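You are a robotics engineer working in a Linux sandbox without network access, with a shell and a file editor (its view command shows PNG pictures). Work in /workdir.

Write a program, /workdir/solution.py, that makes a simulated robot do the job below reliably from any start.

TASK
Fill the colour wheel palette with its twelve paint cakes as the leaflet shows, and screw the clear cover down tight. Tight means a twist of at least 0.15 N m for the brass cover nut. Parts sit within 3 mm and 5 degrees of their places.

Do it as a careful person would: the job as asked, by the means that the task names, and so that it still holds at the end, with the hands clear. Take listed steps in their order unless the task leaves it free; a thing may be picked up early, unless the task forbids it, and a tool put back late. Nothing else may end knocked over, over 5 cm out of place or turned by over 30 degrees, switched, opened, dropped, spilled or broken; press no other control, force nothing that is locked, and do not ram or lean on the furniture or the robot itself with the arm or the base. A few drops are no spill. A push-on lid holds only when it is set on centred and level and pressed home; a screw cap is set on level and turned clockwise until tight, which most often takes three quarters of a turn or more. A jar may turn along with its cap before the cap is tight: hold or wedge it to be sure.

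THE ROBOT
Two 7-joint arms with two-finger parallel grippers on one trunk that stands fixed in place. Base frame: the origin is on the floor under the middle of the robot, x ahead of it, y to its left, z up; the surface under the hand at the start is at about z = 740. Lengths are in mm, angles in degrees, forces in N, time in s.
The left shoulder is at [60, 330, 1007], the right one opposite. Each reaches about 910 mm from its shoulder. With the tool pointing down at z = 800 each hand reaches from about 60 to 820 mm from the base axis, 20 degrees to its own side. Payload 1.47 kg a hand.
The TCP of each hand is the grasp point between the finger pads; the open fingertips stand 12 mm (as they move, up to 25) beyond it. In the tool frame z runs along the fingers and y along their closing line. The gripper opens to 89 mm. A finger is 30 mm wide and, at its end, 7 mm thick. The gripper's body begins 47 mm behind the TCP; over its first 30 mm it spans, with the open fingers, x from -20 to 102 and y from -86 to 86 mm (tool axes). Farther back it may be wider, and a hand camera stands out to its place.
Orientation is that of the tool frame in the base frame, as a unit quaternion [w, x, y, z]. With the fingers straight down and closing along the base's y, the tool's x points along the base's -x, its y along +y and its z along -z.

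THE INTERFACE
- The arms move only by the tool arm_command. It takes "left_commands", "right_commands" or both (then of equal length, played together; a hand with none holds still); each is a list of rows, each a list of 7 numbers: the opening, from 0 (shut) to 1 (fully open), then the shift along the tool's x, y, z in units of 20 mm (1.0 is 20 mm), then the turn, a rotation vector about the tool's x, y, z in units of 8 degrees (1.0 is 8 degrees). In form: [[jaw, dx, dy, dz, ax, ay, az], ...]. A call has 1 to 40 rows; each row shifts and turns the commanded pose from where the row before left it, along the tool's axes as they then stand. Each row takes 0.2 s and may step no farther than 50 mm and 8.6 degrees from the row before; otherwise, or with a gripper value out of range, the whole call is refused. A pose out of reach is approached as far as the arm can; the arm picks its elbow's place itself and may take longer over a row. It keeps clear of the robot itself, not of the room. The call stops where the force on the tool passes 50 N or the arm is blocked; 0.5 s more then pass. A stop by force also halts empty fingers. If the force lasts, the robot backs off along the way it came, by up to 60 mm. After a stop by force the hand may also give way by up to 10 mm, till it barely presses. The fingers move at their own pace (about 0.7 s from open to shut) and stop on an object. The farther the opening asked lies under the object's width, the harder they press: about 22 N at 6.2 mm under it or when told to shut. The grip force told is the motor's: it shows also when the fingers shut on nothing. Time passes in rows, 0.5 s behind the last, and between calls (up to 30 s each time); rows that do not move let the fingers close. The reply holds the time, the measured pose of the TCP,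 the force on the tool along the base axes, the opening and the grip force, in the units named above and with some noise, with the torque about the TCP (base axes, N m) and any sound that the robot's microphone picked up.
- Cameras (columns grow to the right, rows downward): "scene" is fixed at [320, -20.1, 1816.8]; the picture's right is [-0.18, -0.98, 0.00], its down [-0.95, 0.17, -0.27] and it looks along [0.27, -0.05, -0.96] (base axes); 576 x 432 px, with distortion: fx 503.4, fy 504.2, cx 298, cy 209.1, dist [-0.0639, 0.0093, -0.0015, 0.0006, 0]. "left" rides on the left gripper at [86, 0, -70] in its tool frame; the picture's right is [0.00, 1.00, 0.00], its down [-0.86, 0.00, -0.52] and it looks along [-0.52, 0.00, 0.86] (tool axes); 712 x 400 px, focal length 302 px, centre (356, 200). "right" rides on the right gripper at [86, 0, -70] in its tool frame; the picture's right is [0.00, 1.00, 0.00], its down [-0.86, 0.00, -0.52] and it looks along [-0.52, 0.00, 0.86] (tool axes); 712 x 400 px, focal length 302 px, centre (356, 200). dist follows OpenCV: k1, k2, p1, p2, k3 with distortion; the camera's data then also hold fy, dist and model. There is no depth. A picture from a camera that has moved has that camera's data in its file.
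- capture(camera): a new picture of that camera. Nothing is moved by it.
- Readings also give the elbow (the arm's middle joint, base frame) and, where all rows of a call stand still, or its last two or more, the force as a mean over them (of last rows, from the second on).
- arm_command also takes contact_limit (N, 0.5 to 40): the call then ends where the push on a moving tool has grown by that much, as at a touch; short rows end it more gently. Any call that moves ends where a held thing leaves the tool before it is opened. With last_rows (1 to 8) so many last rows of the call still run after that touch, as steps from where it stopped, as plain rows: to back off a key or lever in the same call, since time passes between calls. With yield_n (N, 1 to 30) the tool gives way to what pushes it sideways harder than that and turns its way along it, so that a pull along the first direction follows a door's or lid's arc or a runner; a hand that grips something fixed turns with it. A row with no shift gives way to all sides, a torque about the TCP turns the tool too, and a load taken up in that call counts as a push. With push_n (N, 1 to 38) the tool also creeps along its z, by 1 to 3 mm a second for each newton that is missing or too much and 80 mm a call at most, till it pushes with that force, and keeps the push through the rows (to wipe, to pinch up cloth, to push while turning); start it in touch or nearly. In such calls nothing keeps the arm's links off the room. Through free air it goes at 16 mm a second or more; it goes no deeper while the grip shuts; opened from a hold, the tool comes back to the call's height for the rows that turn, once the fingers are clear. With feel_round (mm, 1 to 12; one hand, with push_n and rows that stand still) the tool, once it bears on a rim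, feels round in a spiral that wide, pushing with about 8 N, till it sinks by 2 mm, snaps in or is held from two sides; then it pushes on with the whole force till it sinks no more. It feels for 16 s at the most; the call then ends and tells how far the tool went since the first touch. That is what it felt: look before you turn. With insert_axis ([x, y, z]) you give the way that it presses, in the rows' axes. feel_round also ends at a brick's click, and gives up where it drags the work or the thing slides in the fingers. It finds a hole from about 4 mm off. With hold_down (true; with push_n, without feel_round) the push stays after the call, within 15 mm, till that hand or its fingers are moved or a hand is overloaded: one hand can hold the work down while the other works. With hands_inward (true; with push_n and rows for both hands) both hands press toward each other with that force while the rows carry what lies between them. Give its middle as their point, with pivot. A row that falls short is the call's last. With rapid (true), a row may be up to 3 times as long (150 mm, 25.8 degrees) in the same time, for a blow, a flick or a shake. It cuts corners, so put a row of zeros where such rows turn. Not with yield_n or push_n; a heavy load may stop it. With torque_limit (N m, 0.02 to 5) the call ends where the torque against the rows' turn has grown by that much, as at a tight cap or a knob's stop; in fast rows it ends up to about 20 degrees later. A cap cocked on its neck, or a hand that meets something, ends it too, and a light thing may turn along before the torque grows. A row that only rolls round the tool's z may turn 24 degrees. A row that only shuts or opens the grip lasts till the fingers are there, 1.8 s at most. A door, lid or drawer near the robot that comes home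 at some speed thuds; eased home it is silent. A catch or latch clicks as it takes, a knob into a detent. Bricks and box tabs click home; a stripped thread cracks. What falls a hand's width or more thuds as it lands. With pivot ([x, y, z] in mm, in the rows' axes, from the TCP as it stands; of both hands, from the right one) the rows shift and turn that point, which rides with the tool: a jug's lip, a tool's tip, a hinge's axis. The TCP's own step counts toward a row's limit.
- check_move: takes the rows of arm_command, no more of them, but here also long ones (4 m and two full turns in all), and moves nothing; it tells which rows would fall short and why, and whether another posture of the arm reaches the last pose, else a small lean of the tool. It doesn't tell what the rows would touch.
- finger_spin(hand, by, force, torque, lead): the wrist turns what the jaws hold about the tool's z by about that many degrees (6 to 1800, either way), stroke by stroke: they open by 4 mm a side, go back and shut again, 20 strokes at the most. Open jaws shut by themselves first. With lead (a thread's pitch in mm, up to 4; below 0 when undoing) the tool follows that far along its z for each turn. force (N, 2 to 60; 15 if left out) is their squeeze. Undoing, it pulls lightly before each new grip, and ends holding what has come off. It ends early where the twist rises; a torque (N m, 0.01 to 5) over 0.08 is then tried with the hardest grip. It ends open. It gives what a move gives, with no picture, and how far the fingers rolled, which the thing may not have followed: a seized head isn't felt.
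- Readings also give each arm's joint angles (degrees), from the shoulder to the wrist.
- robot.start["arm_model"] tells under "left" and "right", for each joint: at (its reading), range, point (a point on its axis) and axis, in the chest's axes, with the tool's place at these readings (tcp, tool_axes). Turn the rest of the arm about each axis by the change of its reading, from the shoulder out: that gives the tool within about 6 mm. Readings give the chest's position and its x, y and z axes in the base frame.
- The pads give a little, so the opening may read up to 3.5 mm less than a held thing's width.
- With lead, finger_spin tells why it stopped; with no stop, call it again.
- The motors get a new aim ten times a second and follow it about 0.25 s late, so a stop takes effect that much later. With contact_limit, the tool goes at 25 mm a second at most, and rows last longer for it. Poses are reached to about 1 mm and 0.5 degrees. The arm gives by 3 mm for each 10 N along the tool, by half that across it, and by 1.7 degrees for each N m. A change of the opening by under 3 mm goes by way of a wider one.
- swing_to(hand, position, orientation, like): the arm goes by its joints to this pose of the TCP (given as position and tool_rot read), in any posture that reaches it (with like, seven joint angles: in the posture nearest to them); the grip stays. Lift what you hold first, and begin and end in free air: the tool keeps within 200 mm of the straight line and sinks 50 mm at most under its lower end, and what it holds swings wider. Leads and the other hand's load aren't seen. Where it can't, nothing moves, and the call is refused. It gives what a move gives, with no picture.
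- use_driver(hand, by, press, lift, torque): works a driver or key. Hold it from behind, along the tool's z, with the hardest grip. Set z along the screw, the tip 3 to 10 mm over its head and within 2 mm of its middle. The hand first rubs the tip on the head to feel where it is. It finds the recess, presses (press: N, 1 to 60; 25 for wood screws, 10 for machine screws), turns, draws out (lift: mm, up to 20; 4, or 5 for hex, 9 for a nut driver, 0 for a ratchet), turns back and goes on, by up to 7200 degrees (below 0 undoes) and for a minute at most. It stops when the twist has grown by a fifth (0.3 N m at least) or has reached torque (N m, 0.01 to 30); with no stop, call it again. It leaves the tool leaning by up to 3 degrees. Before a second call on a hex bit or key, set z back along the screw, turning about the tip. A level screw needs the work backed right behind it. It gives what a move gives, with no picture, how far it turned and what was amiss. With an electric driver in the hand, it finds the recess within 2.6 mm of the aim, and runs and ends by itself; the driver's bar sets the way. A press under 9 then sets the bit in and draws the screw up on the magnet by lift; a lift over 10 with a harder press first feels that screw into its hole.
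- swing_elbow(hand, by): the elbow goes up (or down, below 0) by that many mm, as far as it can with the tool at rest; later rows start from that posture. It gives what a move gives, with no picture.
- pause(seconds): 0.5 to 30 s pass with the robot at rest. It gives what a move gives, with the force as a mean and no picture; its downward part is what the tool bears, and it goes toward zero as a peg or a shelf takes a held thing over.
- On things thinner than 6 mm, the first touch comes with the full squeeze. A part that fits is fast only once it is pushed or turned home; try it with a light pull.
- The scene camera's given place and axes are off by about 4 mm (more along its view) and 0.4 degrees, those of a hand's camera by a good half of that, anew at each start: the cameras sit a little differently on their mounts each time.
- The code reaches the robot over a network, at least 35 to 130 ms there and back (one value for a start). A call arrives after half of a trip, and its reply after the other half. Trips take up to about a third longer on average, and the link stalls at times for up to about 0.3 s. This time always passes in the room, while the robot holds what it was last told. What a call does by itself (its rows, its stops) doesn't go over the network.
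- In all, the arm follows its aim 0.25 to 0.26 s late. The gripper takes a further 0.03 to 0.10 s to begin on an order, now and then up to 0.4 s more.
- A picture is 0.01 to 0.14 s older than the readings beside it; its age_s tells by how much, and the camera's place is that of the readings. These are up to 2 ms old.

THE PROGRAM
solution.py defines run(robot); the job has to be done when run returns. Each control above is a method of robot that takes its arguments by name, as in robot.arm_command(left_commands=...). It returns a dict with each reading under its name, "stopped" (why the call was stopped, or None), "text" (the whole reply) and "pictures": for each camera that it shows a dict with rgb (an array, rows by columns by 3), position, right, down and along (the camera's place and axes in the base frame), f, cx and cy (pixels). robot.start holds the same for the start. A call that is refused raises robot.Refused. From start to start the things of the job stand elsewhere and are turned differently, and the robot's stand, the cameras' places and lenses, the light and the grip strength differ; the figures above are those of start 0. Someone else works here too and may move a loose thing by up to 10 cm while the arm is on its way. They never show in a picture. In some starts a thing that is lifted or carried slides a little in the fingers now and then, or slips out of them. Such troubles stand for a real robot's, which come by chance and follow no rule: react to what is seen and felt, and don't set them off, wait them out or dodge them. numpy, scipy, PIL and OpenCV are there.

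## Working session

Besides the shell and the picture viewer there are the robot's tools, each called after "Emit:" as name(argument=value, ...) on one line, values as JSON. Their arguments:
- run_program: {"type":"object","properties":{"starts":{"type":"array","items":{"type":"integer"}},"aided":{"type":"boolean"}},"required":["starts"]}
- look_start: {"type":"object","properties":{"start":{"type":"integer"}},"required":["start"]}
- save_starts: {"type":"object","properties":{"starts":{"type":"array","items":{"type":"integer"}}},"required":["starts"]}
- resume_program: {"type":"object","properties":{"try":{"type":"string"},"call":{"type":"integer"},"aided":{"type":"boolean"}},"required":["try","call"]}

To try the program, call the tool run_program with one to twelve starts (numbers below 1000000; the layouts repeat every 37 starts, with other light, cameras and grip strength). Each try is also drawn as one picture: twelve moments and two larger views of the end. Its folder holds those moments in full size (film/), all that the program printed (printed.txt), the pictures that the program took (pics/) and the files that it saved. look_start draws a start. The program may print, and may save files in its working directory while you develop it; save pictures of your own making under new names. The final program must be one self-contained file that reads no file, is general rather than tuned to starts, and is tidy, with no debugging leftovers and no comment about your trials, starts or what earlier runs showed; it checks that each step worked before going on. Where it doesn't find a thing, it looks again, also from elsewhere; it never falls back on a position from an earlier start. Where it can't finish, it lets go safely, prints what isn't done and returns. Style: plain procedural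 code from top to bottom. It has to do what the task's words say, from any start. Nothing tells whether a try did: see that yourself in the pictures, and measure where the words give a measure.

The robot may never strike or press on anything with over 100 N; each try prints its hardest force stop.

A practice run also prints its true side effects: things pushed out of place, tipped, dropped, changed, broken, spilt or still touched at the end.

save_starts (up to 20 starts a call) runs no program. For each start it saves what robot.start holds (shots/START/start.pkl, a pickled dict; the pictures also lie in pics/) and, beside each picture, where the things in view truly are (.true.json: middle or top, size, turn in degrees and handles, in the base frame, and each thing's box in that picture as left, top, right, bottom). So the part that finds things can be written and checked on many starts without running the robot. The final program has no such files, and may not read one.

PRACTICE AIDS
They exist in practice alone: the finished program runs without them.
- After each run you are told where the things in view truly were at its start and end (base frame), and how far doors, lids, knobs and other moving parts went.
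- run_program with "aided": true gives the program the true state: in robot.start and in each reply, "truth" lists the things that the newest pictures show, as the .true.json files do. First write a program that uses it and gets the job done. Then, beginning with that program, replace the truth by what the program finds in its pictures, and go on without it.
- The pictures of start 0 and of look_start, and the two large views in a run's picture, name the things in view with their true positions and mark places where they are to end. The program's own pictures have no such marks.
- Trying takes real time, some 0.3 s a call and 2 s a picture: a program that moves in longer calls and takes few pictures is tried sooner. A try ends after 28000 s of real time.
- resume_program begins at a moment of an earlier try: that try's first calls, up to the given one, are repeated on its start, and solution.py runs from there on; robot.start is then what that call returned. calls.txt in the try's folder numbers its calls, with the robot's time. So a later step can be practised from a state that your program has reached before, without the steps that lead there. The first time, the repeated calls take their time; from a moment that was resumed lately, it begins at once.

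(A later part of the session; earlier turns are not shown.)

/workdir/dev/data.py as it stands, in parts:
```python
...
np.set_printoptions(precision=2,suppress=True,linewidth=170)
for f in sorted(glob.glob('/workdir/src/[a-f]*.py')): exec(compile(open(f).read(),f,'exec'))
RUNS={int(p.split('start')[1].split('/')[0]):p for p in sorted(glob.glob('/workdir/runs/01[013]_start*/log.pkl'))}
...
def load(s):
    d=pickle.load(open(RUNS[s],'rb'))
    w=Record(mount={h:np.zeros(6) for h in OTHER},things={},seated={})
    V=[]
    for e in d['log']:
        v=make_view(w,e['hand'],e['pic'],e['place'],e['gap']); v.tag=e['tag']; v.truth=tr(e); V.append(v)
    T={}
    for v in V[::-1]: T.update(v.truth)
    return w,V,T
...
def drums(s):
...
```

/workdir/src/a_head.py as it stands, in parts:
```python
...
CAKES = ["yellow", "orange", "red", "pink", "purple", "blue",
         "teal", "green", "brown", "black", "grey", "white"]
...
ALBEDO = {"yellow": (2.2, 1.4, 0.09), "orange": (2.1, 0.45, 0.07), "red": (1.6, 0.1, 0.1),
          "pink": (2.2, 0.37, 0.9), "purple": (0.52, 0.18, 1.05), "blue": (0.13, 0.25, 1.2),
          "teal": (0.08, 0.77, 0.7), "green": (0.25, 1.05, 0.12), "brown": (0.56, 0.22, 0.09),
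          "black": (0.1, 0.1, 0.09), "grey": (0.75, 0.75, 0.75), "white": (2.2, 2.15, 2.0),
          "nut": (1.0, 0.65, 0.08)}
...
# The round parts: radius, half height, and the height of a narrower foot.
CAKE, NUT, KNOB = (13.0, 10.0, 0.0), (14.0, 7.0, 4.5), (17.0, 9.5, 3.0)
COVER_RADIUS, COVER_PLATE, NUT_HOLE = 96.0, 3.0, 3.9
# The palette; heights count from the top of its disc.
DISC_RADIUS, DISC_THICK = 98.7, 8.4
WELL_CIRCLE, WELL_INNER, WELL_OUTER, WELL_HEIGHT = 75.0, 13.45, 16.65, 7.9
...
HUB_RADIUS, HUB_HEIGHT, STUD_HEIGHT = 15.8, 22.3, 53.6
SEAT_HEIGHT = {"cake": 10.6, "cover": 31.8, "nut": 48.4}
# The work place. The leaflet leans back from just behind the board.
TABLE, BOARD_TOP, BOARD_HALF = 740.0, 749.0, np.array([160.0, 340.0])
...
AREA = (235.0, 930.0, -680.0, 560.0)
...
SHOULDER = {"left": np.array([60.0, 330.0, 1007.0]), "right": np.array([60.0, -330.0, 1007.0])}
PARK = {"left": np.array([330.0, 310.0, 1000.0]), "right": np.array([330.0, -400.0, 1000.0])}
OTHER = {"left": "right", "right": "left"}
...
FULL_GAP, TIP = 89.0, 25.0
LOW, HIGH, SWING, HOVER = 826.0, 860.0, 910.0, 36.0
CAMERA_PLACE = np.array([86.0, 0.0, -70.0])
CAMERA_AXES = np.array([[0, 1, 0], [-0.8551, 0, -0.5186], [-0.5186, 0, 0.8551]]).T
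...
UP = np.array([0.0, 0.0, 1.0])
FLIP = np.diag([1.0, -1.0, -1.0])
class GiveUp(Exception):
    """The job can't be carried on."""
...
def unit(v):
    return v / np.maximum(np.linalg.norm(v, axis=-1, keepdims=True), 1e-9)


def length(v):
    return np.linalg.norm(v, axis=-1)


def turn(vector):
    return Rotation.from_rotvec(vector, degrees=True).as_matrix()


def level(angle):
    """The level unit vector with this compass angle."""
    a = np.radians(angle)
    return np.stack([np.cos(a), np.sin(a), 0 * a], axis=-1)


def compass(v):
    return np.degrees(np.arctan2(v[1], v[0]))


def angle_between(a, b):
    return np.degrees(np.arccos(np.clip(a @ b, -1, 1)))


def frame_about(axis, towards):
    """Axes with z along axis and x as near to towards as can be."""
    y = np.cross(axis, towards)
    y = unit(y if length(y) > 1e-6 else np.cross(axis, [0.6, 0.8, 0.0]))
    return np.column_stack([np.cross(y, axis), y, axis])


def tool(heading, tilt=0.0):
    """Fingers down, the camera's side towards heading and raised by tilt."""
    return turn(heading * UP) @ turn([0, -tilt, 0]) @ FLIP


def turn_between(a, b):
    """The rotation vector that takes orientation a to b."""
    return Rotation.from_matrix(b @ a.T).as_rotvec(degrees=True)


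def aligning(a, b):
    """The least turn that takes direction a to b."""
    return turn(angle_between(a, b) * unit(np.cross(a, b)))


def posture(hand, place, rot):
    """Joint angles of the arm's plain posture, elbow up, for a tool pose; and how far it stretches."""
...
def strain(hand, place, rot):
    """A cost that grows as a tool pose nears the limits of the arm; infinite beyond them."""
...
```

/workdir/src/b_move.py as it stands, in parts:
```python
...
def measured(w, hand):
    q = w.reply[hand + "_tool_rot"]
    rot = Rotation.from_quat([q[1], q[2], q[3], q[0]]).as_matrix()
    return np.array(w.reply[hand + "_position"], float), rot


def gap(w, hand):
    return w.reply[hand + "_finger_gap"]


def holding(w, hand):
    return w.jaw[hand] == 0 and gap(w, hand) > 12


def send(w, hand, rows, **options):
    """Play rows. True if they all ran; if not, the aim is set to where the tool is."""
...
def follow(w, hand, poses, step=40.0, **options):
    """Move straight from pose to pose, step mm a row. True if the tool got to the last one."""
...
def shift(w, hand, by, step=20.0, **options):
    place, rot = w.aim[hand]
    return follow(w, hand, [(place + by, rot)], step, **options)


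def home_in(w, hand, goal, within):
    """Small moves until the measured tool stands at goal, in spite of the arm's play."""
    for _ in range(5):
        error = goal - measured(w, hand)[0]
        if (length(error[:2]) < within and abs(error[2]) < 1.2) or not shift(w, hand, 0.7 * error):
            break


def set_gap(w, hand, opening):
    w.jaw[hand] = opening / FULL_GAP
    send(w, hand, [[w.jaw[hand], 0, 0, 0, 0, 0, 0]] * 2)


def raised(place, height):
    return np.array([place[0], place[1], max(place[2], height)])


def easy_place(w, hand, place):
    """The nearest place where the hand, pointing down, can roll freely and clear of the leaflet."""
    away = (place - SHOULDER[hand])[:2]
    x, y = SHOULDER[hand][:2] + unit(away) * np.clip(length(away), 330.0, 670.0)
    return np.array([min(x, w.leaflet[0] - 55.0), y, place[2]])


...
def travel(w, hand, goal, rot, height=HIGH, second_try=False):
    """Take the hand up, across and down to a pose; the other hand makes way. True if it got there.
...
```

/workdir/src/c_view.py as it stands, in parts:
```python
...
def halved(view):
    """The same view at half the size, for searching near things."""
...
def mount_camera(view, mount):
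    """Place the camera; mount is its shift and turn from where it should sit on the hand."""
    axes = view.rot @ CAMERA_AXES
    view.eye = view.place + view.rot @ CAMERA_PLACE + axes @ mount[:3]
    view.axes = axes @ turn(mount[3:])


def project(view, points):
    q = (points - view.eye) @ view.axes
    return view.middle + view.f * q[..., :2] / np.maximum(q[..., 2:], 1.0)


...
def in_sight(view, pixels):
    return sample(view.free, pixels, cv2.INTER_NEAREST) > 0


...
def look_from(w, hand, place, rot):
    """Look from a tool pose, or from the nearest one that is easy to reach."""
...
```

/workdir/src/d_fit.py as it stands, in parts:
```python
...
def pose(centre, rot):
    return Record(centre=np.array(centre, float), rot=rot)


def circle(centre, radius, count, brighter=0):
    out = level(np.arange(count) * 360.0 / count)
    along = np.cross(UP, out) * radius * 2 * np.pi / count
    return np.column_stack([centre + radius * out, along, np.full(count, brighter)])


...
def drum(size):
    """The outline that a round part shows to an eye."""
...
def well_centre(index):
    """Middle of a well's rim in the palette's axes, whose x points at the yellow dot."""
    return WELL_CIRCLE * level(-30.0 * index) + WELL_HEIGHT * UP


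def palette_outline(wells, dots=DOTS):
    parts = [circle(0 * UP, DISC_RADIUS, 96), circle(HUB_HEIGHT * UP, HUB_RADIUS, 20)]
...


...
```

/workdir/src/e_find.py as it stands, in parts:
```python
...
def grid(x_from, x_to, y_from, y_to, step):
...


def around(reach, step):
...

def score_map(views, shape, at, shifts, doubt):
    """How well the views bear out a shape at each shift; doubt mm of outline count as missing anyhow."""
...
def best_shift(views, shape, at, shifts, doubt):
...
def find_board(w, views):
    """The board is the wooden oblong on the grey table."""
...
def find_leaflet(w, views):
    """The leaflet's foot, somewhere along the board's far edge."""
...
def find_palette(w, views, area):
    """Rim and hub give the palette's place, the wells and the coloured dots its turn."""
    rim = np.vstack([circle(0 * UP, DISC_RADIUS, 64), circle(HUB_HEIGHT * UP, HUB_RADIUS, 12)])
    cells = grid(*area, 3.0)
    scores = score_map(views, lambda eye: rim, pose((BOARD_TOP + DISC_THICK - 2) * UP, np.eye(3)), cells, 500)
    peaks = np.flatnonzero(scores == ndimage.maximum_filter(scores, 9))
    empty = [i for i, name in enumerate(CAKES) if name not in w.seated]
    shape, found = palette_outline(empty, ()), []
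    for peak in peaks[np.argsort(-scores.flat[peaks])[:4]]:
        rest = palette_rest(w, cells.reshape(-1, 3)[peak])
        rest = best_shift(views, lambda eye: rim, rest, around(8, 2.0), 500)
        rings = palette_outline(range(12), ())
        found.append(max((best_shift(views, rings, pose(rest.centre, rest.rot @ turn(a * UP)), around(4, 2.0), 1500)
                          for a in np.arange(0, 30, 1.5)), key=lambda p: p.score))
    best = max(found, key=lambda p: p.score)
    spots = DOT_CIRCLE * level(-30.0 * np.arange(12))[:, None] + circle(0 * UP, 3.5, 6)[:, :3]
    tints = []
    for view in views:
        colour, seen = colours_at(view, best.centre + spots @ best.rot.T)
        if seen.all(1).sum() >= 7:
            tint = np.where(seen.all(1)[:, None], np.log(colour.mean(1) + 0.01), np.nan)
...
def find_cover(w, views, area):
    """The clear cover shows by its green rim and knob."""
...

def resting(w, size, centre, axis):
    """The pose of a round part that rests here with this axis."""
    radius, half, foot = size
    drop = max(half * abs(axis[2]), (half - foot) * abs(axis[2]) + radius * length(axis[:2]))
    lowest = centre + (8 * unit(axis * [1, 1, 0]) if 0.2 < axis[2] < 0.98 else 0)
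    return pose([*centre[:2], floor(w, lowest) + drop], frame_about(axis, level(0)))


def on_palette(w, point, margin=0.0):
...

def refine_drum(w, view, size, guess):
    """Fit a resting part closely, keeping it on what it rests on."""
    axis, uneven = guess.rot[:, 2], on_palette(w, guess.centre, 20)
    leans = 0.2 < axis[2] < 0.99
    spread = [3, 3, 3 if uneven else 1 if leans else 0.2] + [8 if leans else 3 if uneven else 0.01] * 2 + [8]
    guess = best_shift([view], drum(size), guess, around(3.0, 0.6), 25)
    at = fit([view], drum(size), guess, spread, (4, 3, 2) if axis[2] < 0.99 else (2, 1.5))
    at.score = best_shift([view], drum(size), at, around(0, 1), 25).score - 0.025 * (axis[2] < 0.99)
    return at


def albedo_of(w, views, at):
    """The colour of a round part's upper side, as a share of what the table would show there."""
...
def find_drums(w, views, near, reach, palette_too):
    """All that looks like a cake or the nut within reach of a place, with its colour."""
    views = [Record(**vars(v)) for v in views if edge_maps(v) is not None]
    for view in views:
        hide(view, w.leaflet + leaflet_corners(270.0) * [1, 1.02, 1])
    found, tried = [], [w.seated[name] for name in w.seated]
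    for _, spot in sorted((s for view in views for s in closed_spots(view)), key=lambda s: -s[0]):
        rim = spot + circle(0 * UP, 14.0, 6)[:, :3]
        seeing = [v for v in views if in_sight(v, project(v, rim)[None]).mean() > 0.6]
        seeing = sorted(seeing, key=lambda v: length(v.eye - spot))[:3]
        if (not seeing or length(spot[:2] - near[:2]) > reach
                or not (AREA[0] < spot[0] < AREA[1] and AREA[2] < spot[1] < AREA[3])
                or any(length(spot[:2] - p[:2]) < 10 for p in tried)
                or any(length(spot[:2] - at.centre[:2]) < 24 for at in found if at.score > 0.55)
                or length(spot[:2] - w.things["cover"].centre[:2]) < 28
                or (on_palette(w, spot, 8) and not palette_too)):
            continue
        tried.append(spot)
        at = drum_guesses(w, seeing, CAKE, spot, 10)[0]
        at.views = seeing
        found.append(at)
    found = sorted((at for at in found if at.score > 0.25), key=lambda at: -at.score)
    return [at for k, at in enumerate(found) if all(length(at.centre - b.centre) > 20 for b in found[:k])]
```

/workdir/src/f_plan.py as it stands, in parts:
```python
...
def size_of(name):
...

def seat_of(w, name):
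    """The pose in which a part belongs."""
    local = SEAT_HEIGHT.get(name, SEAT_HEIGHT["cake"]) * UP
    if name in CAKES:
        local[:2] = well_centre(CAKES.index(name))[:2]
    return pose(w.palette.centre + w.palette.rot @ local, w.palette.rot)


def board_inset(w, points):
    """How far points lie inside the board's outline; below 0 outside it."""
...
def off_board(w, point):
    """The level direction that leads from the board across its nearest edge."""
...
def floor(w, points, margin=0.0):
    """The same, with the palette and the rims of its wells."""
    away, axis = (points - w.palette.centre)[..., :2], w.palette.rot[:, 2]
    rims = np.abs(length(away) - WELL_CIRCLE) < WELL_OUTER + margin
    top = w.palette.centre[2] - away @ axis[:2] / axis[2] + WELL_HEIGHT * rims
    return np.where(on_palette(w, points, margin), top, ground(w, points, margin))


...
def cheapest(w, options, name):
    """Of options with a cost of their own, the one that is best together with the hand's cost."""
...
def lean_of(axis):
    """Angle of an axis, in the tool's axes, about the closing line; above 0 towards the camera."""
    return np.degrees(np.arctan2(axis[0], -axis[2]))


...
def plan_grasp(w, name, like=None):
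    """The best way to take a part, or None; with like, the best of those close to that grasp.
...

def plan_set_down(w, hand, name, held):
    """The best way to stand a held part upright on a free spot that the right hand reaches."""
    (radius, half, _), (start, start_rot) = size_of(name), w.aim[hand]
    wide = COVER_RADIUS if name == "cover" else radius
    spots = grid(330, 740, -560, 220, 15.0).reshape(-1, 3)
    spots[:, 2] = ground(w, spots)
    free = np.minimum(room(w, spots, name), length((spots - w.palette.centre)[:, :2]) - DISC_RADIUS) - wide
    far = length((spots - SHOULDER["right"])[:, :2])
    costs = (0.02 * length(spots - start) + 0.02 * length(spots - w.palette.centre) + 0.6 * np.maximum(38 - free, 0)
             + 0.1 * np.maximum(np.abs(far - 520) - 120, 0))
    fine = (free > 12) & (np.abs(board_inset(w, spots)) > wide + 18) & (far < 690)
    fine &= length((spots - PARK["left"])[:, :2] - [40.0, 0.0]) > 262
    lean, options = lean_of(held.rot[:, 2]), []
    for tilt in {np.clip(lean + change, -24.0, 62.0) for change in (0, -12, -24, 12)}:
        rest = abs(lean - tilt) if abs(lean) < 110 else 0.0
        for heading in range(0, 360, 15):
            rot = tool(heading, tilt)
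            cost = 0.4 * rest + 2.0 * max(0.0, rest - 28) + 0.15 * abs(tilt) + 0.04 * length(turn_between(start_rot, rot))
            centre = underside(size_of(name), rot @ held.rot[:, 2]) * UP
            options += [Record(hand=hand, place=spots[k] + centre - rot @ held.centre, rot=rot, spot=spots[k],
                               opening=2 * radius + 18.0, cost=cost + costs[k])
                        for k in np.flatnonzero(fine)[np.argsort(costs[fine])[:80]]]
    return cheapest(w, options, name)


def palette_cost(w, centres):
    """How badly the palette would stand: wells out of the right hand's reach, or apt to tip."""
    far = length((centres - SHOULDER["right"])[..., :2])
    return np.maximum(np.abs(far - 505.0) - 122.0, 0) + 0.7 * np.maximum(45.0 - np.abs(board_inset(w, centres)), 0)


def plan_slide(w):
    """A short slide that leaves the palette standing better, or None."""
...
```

```bash
cd /workdir && python - <<'E'
import re
p='src/e_find.py'; s=open(p).read()
a=s.index('def resting('); b=s.index('def refine_drum(')
s=s[:a]+'''def underside(size, axis):
    """How high the middle of a round part with this axis is above its lowest point."""
    radius, half, foot = size
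    return max(half * abs(axis[2]), (half - foot * (axis[2] > 0)) * abs(axis[2]) + radius * length(axis[:2]))


def resting(w, size, centre, axis):
    """The pose of a round part that rests here with this axis."""
    lowest = centre + (8 * unit(axis * [1, 1, 0]) if 0.2 < axis[2] < 0.98 else 0)
    return pose([*centre[:2], floor(w, lowest) + underside(size, axis)], frame_about(axis, level(0)))


def drum_guesses(w, views, size, near, reach):
    """The best pose of a round part near a place for each way to rest: upright, leaning, lying."""
    shape, shifts, guesses = drum(size), around(reach, 2.0), []
    tilts, uneven = {0: [0], 90: range(0, 360 if size == NUT else 180, 15)}, on_palette(w, near, 20)
    if uneven:
        tilts.update({tilt: range(0, 360, 30) for tilt in (22, 45)})
        shifts = np.vstack([shifts + height * UP for height in (0.0, -3.6, -7.3)])
    elif abs(board_inset(w, near)) < 30:
        tilts.update({tilt: compass(off_board(w, near)) + np.arange(-45, 46, 15) for tilt in (26, 40)})
    for tilt, directions in tilts.items():
        found = []
        for direction in directions:
            axis = turn(tilt * level(direction + 90)) @ UP
            at = best_shift(views, shape, resting(w, size, near, axis), shifts, 25)
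            rest = resting(w, size, at.centre, axis)
            if rest.centre[2] != at.centre[2] and not uneven:
                at = best_shift(views, shape, rest, around(6, 2.0), 25)
            found.append(at)
        guesses.append(max(found, key=lambda at: at.score))
        guesses[-1].score -= 0.025 * (tilt != 0)
    return sorted(guesses, key=lambda at: -at.score)


'''+s[b:]
s=s.replace("found, tried = [], [w.seated[name] for name in w.seated]","found, tried = [], [seat_of(w, name).centre for name in w.seated if name in CAKES]")
s=s.replace('''                or length(spot[:2] - w.things["cover"].centre[:2]) < 28
''','''                or ("cover" in w.things and length(spot[:2] - w.things["cover"].centre[:2]) < 28)
''')
s=s.replace('''    shape, found = palette_outline(empty, ()), []
    for peak''','''    rings, found = palette_outline(range(12), ()), []
    for peak''').replace('''        rings = palette_outline(range(12), ())
''','')
open(p,'w').write(s)
s=open('dev/data.py').read().replace("[a-f]*.py","[a-h]*.py").replace("seated={}","seated=[],failed=[]"); open('dev/data.py','w').write(s)
E
ls /tmp/ready*.pkl /tmp/drums*.pkl 2>&1 | head -30
cat > /tmp/x.py <<'E'
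exec(open('/workdir/dev/data.py').read())
out={}
for s in RUNS:
    if s==25 and 0: continue
    w,V,T,o=drums(s); S=V[:8]; w.seated=[]
    rows=[]
    for n,at in o.items():
        seeing=sorted([v for v in S if in_sight(v,project(v,at.centre+circle(0*UP,14.,6)[:,:3])[None]).mean()>.6],key=lambda v:length(v.eye-at.centre))[:3]
        a=albedo_of(w,seeing,at)
        d=drum_guesses(w,seeing,NUT,at.centre,6)[0].score-at.score if n in('yellow','nut','orange','brown') else None
        rows.append((n,at.score,a,d))
    out[s]=rows; print()
pickle.dump(out,open('/tmp/alb.pkl','wb'))
E
time python /tmp/x.py
```

```text
/tmp/drums1.pkl
/tmp/drums11.pkl
/tmp/drums14.pkl
/tmp/drums18.pkl
/tmp/drums25.pkl
/tmp/drums29.pkl
/tmp/drums30.pkl
/tmp/drums33.pkl
/tmp/drums4.pkl
/tmp/drums8.pkl
/tmp/drums9.pkl
/tmp/ready1.pkl
/tmp/ready11.pkl
/tmp/ready14.pkl
/tmp/ready18.pkl
/tmp/ready25.pkl
/tmp/ready29.pkl
/tmp/ready30.pkl
/tmp/ready33.pkl
/tmp/ready4.pkl
/tmp/ready8.pkl
/tmp/ready9.pkl











real	0m13.565s
user	0m12.621s
sys	0m0.869s
```

```bash
cd /workdir && cat > /tmp/x.py <<'E'
exec(open('/workdir/dev/data.py').read())
out=pickle.load(open('/tmp/alb.pkl','rb'))
N=list(ALBEDO)
def mis(albedo,name):
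    a,b=(np.log(c+0.15*c.max()+0.01) for c in (albedo,np.array(ALBEDO[name])))
    t=a-b-(a-b).mean()
    return t@t/0.25**2,((a.max()-b.max())/0.55)**2
for n in N:
    R=[(s,r) for s in out for r in out[s] if r[0]==n and r[2] is not None]
    own=np.array([mis(r[2],n) for s,r in R])
    marg=[min((sum(mis(r[2],m))-sum(mis(r[2],n)),m) for m in N if m!=n) for s,r in R]
    print(n,len(R),'own max',own.max(0),'med',np.median(own,0),'worst margins',[(round(a,1),b) for a,b in sorted(marg)[:3]],'d',np.array([r[3] for s,r in R if r[3] is not None]))
print([(s,round(r[1],2),min((round(sum(mis(r[2],m)),1),m) for m in N)) for s in out for r in out[s] if r[0][0]=='x' and r[2] is not None and r[1]>.33])
E
time python /tmp/x.py
```

```text
yellow 11 own max [2.38 0.7 ] med [0.11 0.06] worst margins [(np.float64(-1.6), 'nut'), (np.float64(-0.8), 'nut'), (np.float64(1.6), 'nut')] d [-0.18 -0.19 -0.14 -0.17 -0.17 -0.16 -0.11 -0.2  -0.15 -0.17 -0.17]
orange 11 own max [0.36 0.19] med [0.01 0.03] worst margins [(np.float64(3.5), 'nut'), (np.float64(3.8), 'red'), (np.float64(3.8), 'red')] d [-0.16 -0.2  -0.15 -0.19 -0.2  -0.14 -0.16 -0.2  -0.16 -0.16 -0.16]
red 11 own max [0.25 0.34] med [0.01 0.01] worst margins [(np.float64(4.0), 'orange'), (np.float64(4.0), 'orange'), (np.float64(4.1), 'orange')] d []
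pink 11 own max [0.17 0.16] med [0.03 0.02] worst margins [(np.float64(6.2), 'red'), (np.float64(6.7), 'red'), (np.float64(7.4), 'red')] d []
purple 11 own max [0.22 0.31] med [0.03 0.01] worst margins [(np.float64(7.0), 'blue'), (np.float64(8.7), 'blue'), (np.float64(8.8), 'blue')] d []
blue 11 own max [0.1  0.26] med [0.01 0.02] worst margins [(np.float64(8.6), 'purple'), (np.float64(8.9), 'purple'), (np.float64(9.0), 'purple')] d []
teal 11 own max [0.82 0.3 ] med [0.01 0.01] worst margins [(np.float64(14.8), 'blue'), (np.float64(14.8), 'blue'), (np.float64(14.9), 'blue')] d []
green 11 own max [0.13 0.2 ] med [0.02 0.07] worst margins [(np.float64(16.0), 'nut'), (np.float64(17.2), 'nut'), (np.float64(17.5), 'nut')] d []
brown 11 own max [0.04 0.38] med [0.01 0.01] worst margins [(np.float64(4.4), 'nut'), (np.float64(4.5), 'nut'), (np.float64(4.5), 'nut')] d [-0.13 -0.13 -0.13 -0.22 -0.15 -0.13 -0.19 -0.25 -0.16 -0.19 -0.21]
black 11 own max [0.31 1.14] med [0.03 0.06] worst margins [(np.float64(8.1), 'grey'), (np.float64(9.6), 'grey'), (np.float64(10.0), 'grey')] d []
grey 11 own max [0.1  0.49] med [0.01 0.01] worst margins [(np.float64(1.3), 'white'), (np.float64(2.3), 'white'), (np.float64(3.1), 'white')] d []
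white 11 own max [0.54 0.56] med [0.07 0.06] worst margins [(np.float64(0.7), 'grey'), (np.float64(2.4), 'grey'), (np.float64(3.3), 'grey')] d []
nut 11 own max [9.84 2.52] med [0.26 0.58] worst margins [(np.float64(-9.6), 'white'), (np.float64(-2.4), 'white'), (np.float64(-0.6), 'yellow')] d [0.15 0.18 0.17 0.07 0.16 0.24 0.11 0.12 0.15 0.27 0.15]
[(1, np.float32(0.36), (np.float64(0.2), 'white')), (25, np.float32(0.35), (np.float64(0.1), 'grey')), (11, np.float32(0.38), (np.float64(0.2), 'grey')), (11, np.float32(0.35), (np.float64(1.1), 'brown')), (18, np.float32(0.43), (np.float64(2.8), 'brown')), (18, np.float32(0.42), (np.float64(1.8), 'brown')), (18, np.float32(0.42), (np.float64(2.8), 'brown')), (18, np.float32(0.41), (np.float64(1.6), 'brown')), (18, np.float32(0.4), (np.float64(0.5), 'grey')), (18, np.float32(0.4), (np.float64(3.0), 'brown')), (18, np.float32(0.4), (np.float64(2.5), 'brown')), (18, np.float32(0.39), (np.float64(2.0), 'brown')), (18, np.float32(0.35), (np.float64(0.1), 'grey')), (30, np.float32(0.33), (np.float64(0.2), 'grey')), (33, np.float32(0.4), (np.float64(0.5), 'grey')), (33, np.float32(0.35), (np.float64(1.5), 'brown')), (33, np.float32(0.35), (np.float64(0.7), 'grey')), (33, np.float32(0.34), (np.float64(0.5), 'grey')), (33, np.float32(0.33), (np.float64(2.0), 'brown')), (4, np.float32(0.43), (np.float64(7.2), 'black')), (4, np.float32(0.41), (np.float64(0.1), 'grey')), (4, np.float32(0.36), (np.float64(1.8), 'grey')), (4, np.float32(0.34), (np.float64(0.1), 'white')), (4, np.float32(0.33), (np.float64(10.2), 'black')), (8, np.float32(0.37), (np.float64(2.0), 'black')), (8, np.float32(0.36), (np.float64(2.3), 'black')), (8, np.float32(0.35), (np.float64(3.5), 'grey')), (8, np.float32(0.34), (np.float64(2.0), 'brown')), (9, np.float32(0.38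), (np.float64(1.7), 'brown')), (9, np.float32(0.34), (np.float64(0.1), 'white')), (9, np.float32(0.34), (np.float64(1.1), 'brown'))]
real	0m0.756s
user	0m0.911s
sys	0m0.052s
```

```bash
cd /workdir && python - <<'E'
p='src/a_head.py'; s=open(p).read()
s=s.replace('''CAKE, NUT, KNOB = (13.0, 10.0, 0.0), (14.0, 7.0, 4.5), (17.0, 9.5, 3.0)
''','''CAKE, NUT, KNOB = (13.0, 10.0, 0.0), (14.0, 7.0, 4.5), (17.0, 9.5, 3.0)
CAKE_IN_WELL = (13.0, 10.0, 7.3)
''')
s=s.replace('''SEAT_HEIGHT = {"cake": 10.6, "cover": 31.8, "nut": 48.4}
''','''# Heights of a part's middle: where it meets its rim or the stud, to where it slides, where it ends.
HEIGHTS = {"cake": (17.9, 10.6, 10.6), "cover": (63.1, 31.8, 31.8), "nut": (60.6, 54.5, 48.4)}
THREAD_LEAD, TWIST = 1.0, 0.22
''')
s=s.replace('''CAMERA_PLACE =''','''SURVEY = [("left", 406, 220, 15), ("left", 562, 220, 31), ("left", 682, 220, 31), ("right", 405, -330, 15),
          ("right", 622, -330, 31), ("right", 682, -50, 31), ("right", 562, -50, 31), ("right", 406, -50, 15)]
CAMERA_PLACE =''')
open(p,'w').write(s)

p='src/f_plan.py'; s=open(p).read()
s=s.replace('''def seat_of(w, name):
    """The pose in which a part belongs."""
    local = SEAT_HEIGHT.get(name, SEAT_HEIGHT["cake"]) * UP
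''','''def shape_of(name):
    return cover_outline if name == "cover" else drum(size_of(name))


def heights_of(name):
    return HEIGHTS["cake" if name in CAKES else name]


def seat_of(w, name):
    """The pose in which a part belongs."""
    local = heights_of(name)[2] * UP
''')
s=s.replace('''    """The same, with the palette and the rims of its wells."""
    away, axis = (points - w.palette.centre)[..., :2], w.palette.rot[:, 2]
    rims = np.abs(length(away) - WELL_CIRCLE) < WELL_OUTER + margin
    top = w.palette.centre[2] - away @ axis[:2] / axis[2] + WELL_HEIGHT * rims
''','''    """The same, with the palette and the rims of its wells, or its cover."""
    away, axis = (points - w.palette.centre)[..., :2], w.palette.rot[:, 2]
    rims = np.abs(length(away) - WELL_CIRCLE) < WELL_OUTER + margin
    top = w.palette.centre[2] - away @ axis[:2] / axis[2]
    top = top + (HUB_HEIGHT + COVER_PLATE if "cover" in w.seated else WELL_HEIGHT * rims)
''')
s=s.replace('''    return np.degrees(np.arctan2(axis[0], -axis[2]))
''','''    return (np.degrees(np.arctan2(axis[0], -axis[2])) + 130) % 360 - 130
''')
s=s.replace('''def palette_cost(''','''def plan_seating(w, name):
    """The best tool pose for the held part to sit in its place, or None."""
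    seat, options = seat_of(w, name), []
    for heading in range(0, 360, 10):
        rot = aligning(tool(heading) @ w.held.rot[:, 2], seat.rot[:, 2]) @ tool(heading)
        options.append(Record(hand="right", place=seat.centre - rot @ w.held.centre, rot=rot,
                              opening=2 * size_of(name)[0] + 8.0,
                              cost=0.02 * abs(posture("right", seat.centre, rot)[0][6]
                                              - w.reply["right_joint angles"][6])))
    return cheapest(w, options, name)


def palette_cost(''')
s=s.replace("def plan_set_down(w, hand, name, held):","def plan_set_down(w, hand, name):").replace('''    (radius, half, _), (start, start_rot) = size_of(name), w.aim[hand]
''','''    radius, (start, start_rot), held = size_of(name)[0], w.aim[hand], w.held
''')
s=s.replace('''    fine &= length((spots - PARK["left"])[:, :2] - [40.0, 0.0]) > 262
''','''    fine &= length((spots - PARK["left"])[:, :2] - [40.0, 0.0]) > 262
    for spot in w.taken:
        fine &= length((spots - spot)[:, :2]) > 45
''')
open(p,'w').write(s)

p='src/b_move.py'; s=open(p).read()
a=s.index('def home_in('); b=s.index('def set_gap(')
s=s[:a]+'''def home_in(w, hand, goal, rot, within, **options):
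    """Move until the measured tool stands at a pose, in spite of the arm's play. False if it is stopped."""
    for share in (1.0, 0.7, 0.7, 0.7, 0.7, 0.7):
        (place, now), (aim, aim_rot) = measured(w, hand), w.aim[hand]
        error, twist = goal - place, turn_between(now, rot)
        if length((error @ rot)[:2]) < within and abs(error @ rot[:, 2]) < 1.2 and length(twist) < 0.8:
            break
        if not follow(w, hand, [(aim + share * error, turn(share * twist) @ aim_rot)], 10.0, **options):
            return False
    return True


'''+s[b:]
open(p,'w').write(s)
E
cat > src/g_track.py <<'E'
# ---------------------------------------------------------------- keeping track of things

def survey(w, attempt):
    """Views of the whole work place; each attempt looks from other places."""
    aside = (0.0, 60.0, -60.0)[attempt % 3]
    return [look_from(w, hand, [x, y + aside, 996.0 - tilt], tool(0, tilt)) for hand, x, y, tilt in SURVEY]


def look_over(w, hand, spot):
    """Views of a spot from above and from either side."""
    views = []
    for aside in ([-85.0, -75.0], [-15.0, 75.0]):
        place = np.array([*(spot[:2] + aside), 930.0])
        place[1] = np.clip(place[1], *((-20.0, 330.0) if hand == "left" else (-600.0, 130.0)))
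        place = easy_place(w, hand, place)
        wanted = 26 + np.degrees(np.arctan2(spot[0] - place[0] - 55, 280))
        tilt = min(range(-10, 46, 5), key=lambda t: 0.2 * abs(t - wanted) + strain(hand, place, tool(0, t)))
        views.append(look_from(w, hand, place, tool(0, tilt)))
    return views


def palette_now(w):
    """The palette's outline with what it holds by now."""
    empty = [i for i, name in enumerate(CAKES) if name not in w.seated]
    tops = [circle(well_centre(i) + (HEIGHTS["cake"][2] + CAKE[1] - WELL_HEIGHT) * UP, CAKE[0], 20)
            for i in range(12) if i not in empty]
    rows = np.vstack([palette_outline(empty)(UP)] + tops)
    if "cover" in w.seated:
        rows = np.vstack(tops + [circle((HUB_HEIGHT + COVER_PLATE) * UP, COVER_RADIUS, 72),
                                 circle((HUB_HEIGHT + 2 * KNOB[1]) * UP, KNOB[0], 28)])
    return lambda eye: rows


def measure_palette(w, mount=None):
    """Fit the palette from four sides; the same views tell how the camera sits on the right hand."""
    bearing, views = compass(w.palette.centre - SHOULDER["right"]), []
    for roll, tilt in ((-135, -5), (-45, 25), (45, 25), (135, -5)):
        rot = tool(bearing + roll, tilt)
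        eye = w.palette.centre - 215 * rot @ CAMERA_AXES[:, 2]
        views.append(look_from(w, "right", eye - rot @ CAMERA_PLACE, rot))
    at = fit(views, palette_now(w), w.palette, [5, 5, 3, 2, 2, 3], (9, 7, 5, 3, 2, 1.5, 1.5), mount=mount)
    if at.support > 0.3:
        w.palette = at
    return at.support > 0.3


def palette_stands(w, view):
    """Whether a close view shows the palette about where it was; small shifts are taken over."""
    at = fit([view], palette_now(w), w.palette, [2, 2, 0.01, 0.01, 0.01, 1.5], (5, 3, 2, 1.5), w.palette.rot)
    if at.support > 0.3:
        w.palette = at
    return at.support > 0.3


def search_palette(w):
    x, y, _ = w.palette.centre
    for aside in ([0, 0, 0], [-60, 50, 0], [40, -60, 0]):
        found = find_palette(w, look_over(w, "right", w.palette.centre + aside), (x - 130, x + 130, y - 130, y + 130))
        if found:
            w.palette = found
            if measure_palette(w):
                return
    raise GiveUp("the palette can't be found")


def colour_cost(albedo, name):
    """How unlike the named part's a colour is, in tint and in brightness."""
    a, b = (np.log(c + 0.15 * c.max() + 0.01) for c in (albedo, np.array(ALBEDO[name])))
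    tint = a - b - (a - b).mean()
    return tint @ tint / 0.25 ** 2, ((a.max() - b.max()) / 0.55) ** 2


def top_away(at, point):
    """A cake on its side is taken to have toppled, top first, away from a point."""
    if abs(at.rot[2, 2]) < 0.2 and at.rot[:, 2] @ point > 0:
        at.rot = at.rot @ FLIP
    return at


def name_drums(w, found, fell_from=None):
    """Give the loose parts' names to what was found, by colour, shape and last known place."""
    names = [name for name in CAKES + ["nut"] if name not in w.seated]
    costs, poses = np.full((len(names), len(found) + len(names)), 9.0), {}
    for k, cake in enumerate(found):
        albedo, nut = albedo_of(w, cake.views, cake), drum_guesses(w, cake.views, NUT, cake.centre, 6)[0]
        nut.views = cake.views
        if cake.rot[2, 2] < 0.2:
            away = off_board(w, cake.centre) if fell_from is None else cake.centre - fell_from
            cake.rot = frame_about(cake.rot[:, 2] * (1 if cake.rot[:2, 2] @ away[:2] > 0 else -1), UP)
        for i, name in enumerate(names):
            at, other = (nut, cake) if name == "nut" else (cake, nut)
            cost = 99.0 if albedo is None else min(sum(colour_cost(albedo, name)), 4.0 if name == "nut" else 99.0)
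            cost += 40 * max(0.0, 0.55 - at.score) + np.clip(60 * (other.score - at.score), 0, 7)
            if name in w.things:
                moved = length((at.centre - w.things[name].centre)[:2])
                cost += 99.0 if moved > 45 else moved / 10 - 2
            if at.score < 0.55 and any(length((at.centre - spot)[:2]) < 12 for spot in w.vacant):
                cost = 99.0
            costs[i, k], poses[i, k] = cost, at
    for i, k in zip(*optimize.linear_sum_assignment(costs)):
        if k < len(found) and costs[i, k] < 9.0:
            w.things[names[i]] = poses[i, k]


def search(w, name, near=None, fell=False):
    """Find a part that is not where it was: first round the place it was near, then everywhere."""
    w.things.pop(name, None)
    for attempt in range(near is None or len(w.vacant) > 2, 4):
        if attempt == 0:
            views, reach = look_over(w, "left" if near[1] > 130 else "right", near), 190.0
        else:
            views, reach = survey(w, attempt + len(w.vacant)), 1000.0
        middle = w.board.centre if attempt else near
        if name == "cover":
            x, y, _ = middle
            found = find_cover(w, views, AREA if attempt else (x - 140, x + 140, y - 140, y + 140))
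            if found:
                w.things[name] = found
        else:
            name_drums(w, find_drums(w, views, middle, reach, True), near if fell else None)
        if name in w.things:
            return
    raise GiveUp(f"the {name} part can't be found")


def inspect(w, name, view):
    """Measure a part again from close by. False if it isn't there."""
    last, size, small = w.things[name], size_of(name), halved(view)
    if name == "cover":
        guess = best_shift([small], cover_outline, last, around(14, 2.0), 100)
        at = fit([view], cover_outline, guess, [3, 3, 2, 1.5, 1.5, 0.01], (5, 3, 2))
        at.score = at.support + 0.1
    else:
        guess = drum_guesses(w, [small] + last.views[:2], size, last.centre, 8)[0]
        if name in CAKES and guess.rot[2, 2] < 0.2 and guess.rot[:2, 2] @ last.rot[:2, 2] < 0:
            guess.rot = guess.rot @ FLIP
        at = refine_drum(w, view, size, guess)
        at.score = best_shift([small], drum(size), at, around(0, 1), 25).score
        at.views = [small] + last.views[:1]
    if at.score < 0.4:
        w.vacant.append(last.centre)
        return False
    w.things[name] = at
    return True


def in_hand(w, name, view):
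    """Measure where the held part sits in the tool's axes; it may have slid or turned between the pads."""
    shape, found = shape_of(name), []
    slides = grid(-8, 8, -6, 12, 1.0)[..., [0, 2, 1]]
    for swivel in (0, -8, 8, -16, 16, -28, 28, -45, 45, -65, 65, 90):
        start = pose(view.place + view.rot @ w.held.centre, view.rot @ turn([0, swivel, 0]) @ w.held.rot)
        scores = score_map([view], shape, start, slides @ view.rot.T, 25) - 0.008 * length(slides)
        found.append(pose(start.centre + view.rot @ slides.reshape(-1, 3)[scores.argmax()], start.rot))
        found[-1].score = scores.max() - 0.06 * (swivel != 0) - 0.0005 * abs(swivel)
    at = fit([view], shape, max(found, key=lambda at: at.score), [1.5, 0.2, 0.8, 0.2, 1.5, 0.01], (3, 2, 1.5), view.rot)
    if at.support > 0.3:
        w.held = pose((at.centre - view.place) @ view.rot, view.rot.T @ at.rot)


def sits(w, name, views, above=0.0):
    """Whether views show a part in its place, or this far above it."""
    seat = seat_of(w, name)
    seat.centre += above * seat.rot[:, 2]
    shape = drum(CAKE_IN_WELL) if name in CAKES else shape_of(name)
    at = fit(views, shape, seat, [1, 1, 1.5, 2, 2, 0.01], (3, 2, 1.5), seat.rot)
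    return at.support > 0.35 and length(at.centre - seat.centre) < 2.5 and length(turn_between(seat.rot, at.rot)) < 4


E
cat > src/h_job.py <<'E'
# ---------------------------------------------------------------- the steps

def set_up(w):
    """Find everything, and learn from the palette how the cameras sit on the hands."""
    for attempt in range(3):
        views = survey(w, attempt)
        w.palette = find_palette(w, views, (300, 800, -450, 200)) if find_board(w, views) else None
        if w.palette:
            find_leaflet(w, views)
            if measure_palette(w, w.mount["right"]):
                break
            w.mount["right"][:] = 0
    else:
        raise GiveUp("the board with the palette can't be found")
    left = [view for view in views if view.hand == "left"]
    left.append(look_from(w, "left", raised(w.palette.centre + [20, 170, 0], 900.0), tool(0)))
    fit(left, palette_now(w), w.palette, [0.01] * 6, (9, 7, 5, 3, 2, 1.5, 1.5), mount=w.mount["left"])
    for view in views:
        mount_camera(view, w.mount[view.hand])
    w.board = fit([view for view in views if view.hand == "right"], board_outline, w.board,
                  [5, 5, 0.01, 0.01, 0.01, 1], (5, 3, 2))
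    w.palette_home = w.palette.centre
    cover = find_cover(w, views, AREA)
    if cover:
        w.things["cover"] = cover
    name_drums(w, find_drums(w, views, w.board.centre, 1000.0, False))


def slide_palette(w):
    """Draw the palette by its hub to where it stands firm and every well is within reach."""
    way = plan_slide(w)
    if way is None:
        return
    place = w.palette.centre + 28.0 * UP
    rot = min((tool(heading) for heading in range(0, 360, 10)),
              key=lambda rot: strain("right", place, rot) + 10 * abs(rot[:, 0] @ unit(way)))
    w.jaw["right"] = 52.0 / FULL_GAP
    if not travel(w, "right", raised(place, HIGH), rot) or not palette_stands(w, look(w, "right")):
        search_palette(w)
        return
    place = w.palette.centre + 28.0 * UP
    if (home_in(w, "right", place + 55 * UP, rot, 1.5)
            and follow(w, "right", [(place, rot)], 5.0, contact_limit=8)):
        set_gap(w, "right", 0.0)
        shift(w, "right", way, 4.0, contact_limit=25)
        set_gap(w, "right", 52.0)
        w.palette.centre = w.palette.centre + (measured(w, "right")[0] - place) * [1, 1, 0]
    if not measure_palette(w):
        search_palette(w)


def take(w, name):
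    """Pick a part up. The hand that has it, or None."""
    grasp = plan_grasp(w, name)
    if grasp is None:
        search(w, name, w.things[name].centre)
        return None
    hand = grasp.hand
    w.jaw[hand] = 0.75
    if not travel(w, hand, grasp.place - HOVER * grasp.rot[:, 2], grasp.rot):
        w.failed.append(grasp)
        return None
    if not inspect(w, name, look(w, hand)):
        search(w, name, w.things[name].centre)
        return None
    thing, close = w.things[name], plan_grasp(w, name, grasp)
    if close is None or close.cost > grasp.cost + 15:
        return None
    w.jaw[hand] = close.opening / FULL_GAP
    above = close.place - 22.0 * close.rot[:, 2]
    if home_in(w, hand, above, close.rot, 1.5) and home_in(w, hand, close.place, close.rot, 1.5, contact_limit=8):
        set_gap(w, hand, 0.0)
        if abs(gap(w, hand) - 2 * size_of(name)[0] + 0.5) < 2.5:
            place, rot = measured(w, hand)
            w.held = pose((thing.centre - place) @ rot * [1, 0, 1],
                          turn([0, -lean_of(thing.rot[:, 2] @ rot), 0]) @ FLIP)
            del w.things[name]
            w.vacant = []
            shift(w, hand, (max(LOW, place[2] + 35) - place[2]) * UP, 12.0)
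            return hand
        set_gap(w, hand, close.opening)
    w.failed.append(close)
    follow(w, hand, [(above, close.rot)])
    search(w, name, thing.centre)
    return None


def let_go(w, hand, opening):
    set_gap(w, hand, opening)
    shift(w, hand, -HOVER * w.aim[hand][1][:, 2], 12.0)
    w.jaw[hand] = 0.75
    shift(w, hand, 10.0 * UP, 5.0)


def set_down(w, hand, name):
    """Stand the held part upright on a free spot. False if it is still held, or was lost."""
    in_hand(w, name, look(w, hand))
    plan = plan_set_down(w, hand, name)
    if plan is None:
        raise GiveUp(f"there is no room to set the {name} part down")
    if not travel(w, hand, plan.place + 32.0 * UP, plan.rot, HIGH if name == "cover" else LOW):
        w.taken.append(plan.spot)
        return False
    shift(w, hand, -42.0 * UP, 3.0, contact_limit=4)
    place, rot = measured(w, hand)
    if not holding(w, hand) or place[2] > plan.place[2] + 12:
        w.taken.append(plan.spot)
        return False
    axis = rot @ w.held.rot[:, 2]
    at = resting(w, size_of(name), place + rot @ w.held.centre, UP if axis[2] > 0.6 else unit(axis * [1, 1, 0]))
    at.views, w.things[name], w.failed = [], at, []
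    let_go(w, hand, plan.opening)
    if not inspect(w, name, look(w, hand)):
        search(w, name, at.centre, True)
    return True


def put_in(w, name):
    """Lower the part in the right hand into its well or onto the stud. True once it is in."""
    meets, slides, ends = heights_of(name)
    for attempt in range(4):
        plan, axis = plan_seating(w, name), w.palette.rot[:, 2]
        if plan is None or abs(lean_of(w.held.rot[:, 2])) > 16:
            return False
        if attempt == 0:
            hover = plan.place + (meets - ends + 24) * axis
            if not travel(w, "right", hover, plan.rot, LOW if name in CAKES else HIGH):
                return False
        view = look(w, "right")
        if not holding(w, "right"):
            return False
        in_hand(w, name, view)
        if not palette_stands(w, view):
            return None
        plan = plan_seating(w, name)
        if plan is None or abs(lean_of(w.held.rot[:, 2])) > 16:
            return False
        for clear, within in ((8.0, 1.0), (2.5, 0.35)):
            home_in(w, "right", plan.place + (meets - ends + clear) * axis, plan.rot, within, contact_limit=5)
        shift(w, "right", (slides - meets - 6) * axis, 2.5, contact_limit=5)
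        for feel in (True, False):
            if not holding(w, "right"):
                return False
            if (measured(w, "right")[0] - plan.place) @ axis + ends < max(slides + 3.5, meets - 8):
                return True
            if feel:
                send(w, "right", [[0.0] * 7] * 3, push_n=5, feel_round=3, insert_axis=(-axis @ plan.rot).tolist())
                w.aim["right"] = measured(w, "right")
        shift(w, "right", 16.0 * axis, 8.0)
    return False


def spin(w, by, torque):
    """Turn the nut clockwise. True if the twist rose to the torque."""
    w.reply = w.robot.finger_spin(hand="right", by=by, torque=torque, lead=THREAD_LEAD)
    w.aim["right"], w.jaw["right"] = measured(w, "right"), gap(w, "right") / FULL_GAP
    return bool(w.reply["stopped"])


def screw_down(w):
    """Run the nut down gently, then tighten it a little at a time."""
    for by in (1800, 900, 720):
        if spin(w, by, 0.07):
            break
    return any(spin(w, 30, TWIST) for _ in range(3))


def bring_home(w, name):
    """Take a part to its place, by way of a free spot if it can't go there as it is held."""
    w.failed, w.vacant, w.taken, hand = [], [], [], None
    for _ in range(14):
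        if hand and not holding(w, hand):
            search(w, name, measured(w, hand)[0], True)
            hand = None
        if hand is None:
            if name not in w.things:
                search(w, name)
            seat = seat_of(w, name)
            if length(w.things[name].centre - seat.centre) < 5 and sits(w, name, w.things[name].views):
                break
            hand = take(w, name)
            if hand is None or not holding(w, hand):
                continue
            placed_in = hand == "right" and put_in(w, name)
            if placed_in:
                if name == "nut":
                    w.tight = screw_down(w)
                let_go(w, hand, 2 * size_of(name)[0] + 8.0)
                view = look(w, hand)
                if palette_stands(w, view) and sits(w, name, [view]):
                    break
                search_palette(w)
                search(w, name, seat_of(w, name).centre, True)
                hand = None
                continue
            if placed_in is None:
                search_palette(w)
        if holding(w, hand) and set_down(w, hand, name):
            hand = None
    else:
        raise GiveUp(f"the {name} part won't go to its place")
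    w.things.pop(name, None)
    w.seated.append(name)


def run(robot):
    w = Record(robot=robot, reply=robot.start, jaw={hand: 1.0 for hand in OTHER},
               mount={hand: np.zeros(6) for hand in OTHER}, leaflet=np.array([790.0, 0.0, TABLE]),
               things={}, seated=[], failed=[], vacant=[], taken=[], tight=False)
    w.aim = {hand: measured(w, hand) for hand in OTHER}
    try:
        set_up(w)
        slide_palette(w)
        for name in CAKES + ["cover", "nut"]:
            bring_home(w, name)
    except (GiveUp, robot.Refused) as reason:
        print("Stopped:", reason)
    for hand in OTHER:
        travel(w, hand, PARK[hand], tool(0))
    missing = [name for name in CAKES + ["cover", "nut"] if name not in w.seated]
    print("Not in place: " + ", ".join(missing) if missing else "Done." if w.tight else "The nut isn't tight.")
E
cat > dev/trace.py <<'E'


# ======== development tracing ========
import pickle as _pk, time as _tm, traceback as _tb
np.set_printoptions(precision=1,suppress=True,linewidth=200)
_L=[];_T={};_D=[0];_W=[None]
def _key(n): return n.split()[0] if 'cake' in n else 'nut' if 'nut' in n else 'cover' if 'cover' in n else 'palette' if 'palette' in n else 'board' if 'board' in n else 'leaflet'
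_OUT=[]
def _p(*a):
    w=_W[0]; _OUT.append('%6.1f c%d '%(w.reply['clock'] if w else 0,_N[0])+' '*_D[0]+' '.join(str(x) for x in a))
_N=[0]
class _R:
    def __init__(s,r): s.r=r; s.start=r.start; s.Refused=r.Refused
    def __getattr__(s,n):
        f=getattr(s.r,n)
        def g(**k):
            _N[0]+=1; r=f(**k)
            for t in r.get('truth') or []: _T[_key(t['name'])]=t
            if n=='capture': _L.append(dict(pic={a:(cv2.imencode('.png',np.asarray(b))[1] if a=='rgb' else b) for a,b in r['pictures'][k['camera']].items()},hand=k['camera'],truth=r.get('truth'),place=measured(_W[0],k['camera'])[0],gap=gap(_W[0],k['camera']),call=_N[0]))
            elif n=='finger_spin' or 'feel_round' in k or (r.get('stopped') and 'as much as was asked' not in r['stopped']):
                h=k.get('hand') or ('left' if 'left_commands' in k else 'right')
                _p('!',n,{a:b for a,b in k.items() if 'commands' not in a and a not in('like','orientation','insert_axis')},np.array(r[h+'_position']),r[h+'_finger_gap'],r.get('fingers rolled',''),(r.get('stopped') or '')[:110])
            elif n=='swing_to': _p('swing',k['hand'],np.array(r[k['hand']+'_joint angles']).round())
            for l in r.get('text','').split('\n'):
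                if 'sound' in l or 'microphone' in l or 'heard' in l: _p('!!',l[:120])
            return r
        return g
_look=look
def look(w,hand):
    v=_look(w,hand); v.id=len(_L)-1; return v
def _tr(n):
    t=_T.get(n); return '' if t is None else 'true %s t%d'%(np.array(t['centre']),t['tilt'])
def _ps(at): return '%s t%.0f>%.0f'%(at.centre,angle_between(at.rot[:,2],UP),compass(at.rot[:,2]))+(' s%.2f'%at.score if hasattr(at,'score') else '')
def _state(w):
    d={k:v for k,v in vars(w).items() if k not in('robot','reply','things')}
    d['things']={n:Record(**{**vars(t),'views':[(v.id,v.f<200) for v in getattr(t,'views',[])]}) for n,t in w.things.items()}
    return _pk.dumps(d)
_EV=[];_F=[None]
_fit=fit
def fit(*a,**k):
    r=_fit(*a,**k); _F[0]=r; return r
def _wrap(name,after=None,before=None,keep=False):
    f=globals()[name]
    def g(w,*a,**k):
        _W[0]=w
        if before: _p(name,before(w,*a))
        if keep: _EV.append((name,[x.id if hasattr(x,'id') else [v.id for v in x] if isinstance(x,list) and x and hasattr(x[0],'id') else None if isinstance(x,list) else x for x in a],_state(w)))
        _D[0]+=1;t=_tm.process_time()
        try: r=f(w,*a,**k)
        finally: _D[0]-=1
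        s=after(w,r,*a) if after else None
        if s is not None: _p(name,s,'[%.0fs]'%(_tm.process_time()-t) if _tm.process_time()-t>3 else '')
        return r
    globals()[name]=g
def _g(g): return None if g is None else '%s %s h%.0f t%.0f cost%.0f %s'%(g.hand,g.place.round(),compass(g.rot[:,0]),angle_between(g.rot[:,2],-UP),g.cost,getattr(g,'final',''))
_wrap('set_up',lambda w,r:'%s %s\n'%(w.mount,w.leaflet)+'\n'.join('     %s %s %s'%(n,_ps(t),_tr(n)) for n,t in w.things.items()))
_wrap('measure_palette',lambda w,r,*a:'%s %s yaw %.1f sup %.2f %s'%(r,_ps(w.palette),compass(w.palette.rot[:,0]),_F[0].support,_tr('palette')))
_wrap('palette_stands',lambda w,r,v:'#%d %s %s yaw %.1f sup %.2f'%(v.id,r,_F[0].centre,compass(_F[0].rot[:,0]),_F[0].support),keep=True)
_wrap('search_palette',before=lambda w:'')
_wrap('plan_slide',lambda w,r:str(r))
_wrap('bring_home',before=lambda w,n:'===== '+n)
_wrap('search',lambda w,r,n,*a:'-> %s %s'%(_ps(w.things[n]),_tr(n)),lambda w,n,*a:'%s %s from #%d'%(n,a,len(_L)),keep=True)
_wrap('plan_grasp',lambda w,r,*a:str(_g(r)) if len(a)==1 or r is None else None)
_wrap('plan_set_down',lambda w,r,*a:str(_g(r)))
_wrap('inspect',lambda w,r,n,v:'#%d %s %s %s'%(v.id,r,_ps(w.things[n] if r else _F[0]),_tr(n)),keep=True)
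def _th(w,n,v):
    t=_T.get(n); return '' if t is None else 'true %s t%d'%((np.array(t['centre'])-v.place)@v.rot,t['tilt'])
_wrap('in_hand',lambda w,r,n,v:'#%d -> %s lean %.1f sup %.2f %s'%(v.id,w.held.centre,lean_of(w.held.rot[:,2]),_F[0].support,_th(w,n,v)),keep=True)
_wrap('take',lambda w,r,n:'%s gap %.1f held %s lean %.0f'%(r,gap(w,r),w.held.centre,lean_of(w.held.rot[:,2])) if r else 'None')
_wrap('travel',lambda w,r,h,goal,*a:None if r else 'FAILED %s %s at %s J%s'%(h,goal.round(),measured(w,h)[0].round(),np.round(w.reply[h+'_joint angles'])))
_wrap('put_in',lambda w,r,n:'%s %s'%(r,(measured(w,'right')[0]+measured(w,'right')[1]@w.held.centre-seat_of(w,n).centre)))
_wrap('set_down',lambda w,r,*a:str(r))
_wrap('sits',lambda w,r,n,*a:'%s off %s tilt %.1f sup %.2f %s'%(r,_F[0].centre-seat_of(w,n).centre,angle_between(_F[0].rot[:,2],w.palette.rot[:,2]),_F[0].support,_tr(n)),keep=True)
_run=run
def run(robot):
    try: _run(_R(robot))
    except Exception: _OUT.append(_tb.format_exc()); print(_OUT[-1][-600:])
    finally:
        print('calls',_N[0],'pics',len(_L),'cpu %.0f'%_tm.process_time())
        open('trace.txt','w').write('\n'.join(_OUT)+'\n'); _pk.dump(dict(log=_L,events=_EV),open('trace.pkl','wb'))
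E
cat > build.sh <<'E'
#!/bin/sh
cd /workdir
cat src/[a-h]_*.py > solution.py
[ "$1" = final ] || cat dev/trace.py >> solution.py
python -m py_compile solution.py && rm -rf __pycache__
E
chmod +x build.sh; python - <<'E'
s=open('/workdir/src/g_track.py').read()
a=s.index('def top_away'); b=s.index('def name_drums')
open('/workdir/src/g_track.py','w').write(s[:a]+s[b:])
E
./build.sh; python -m pyflakes solution.py 2>&1 | head; df -h /workdir | tail -1
```

```text
python3.13: No module named pyflakes
/dev/vda        252G  1.8G   80G   3% /
```

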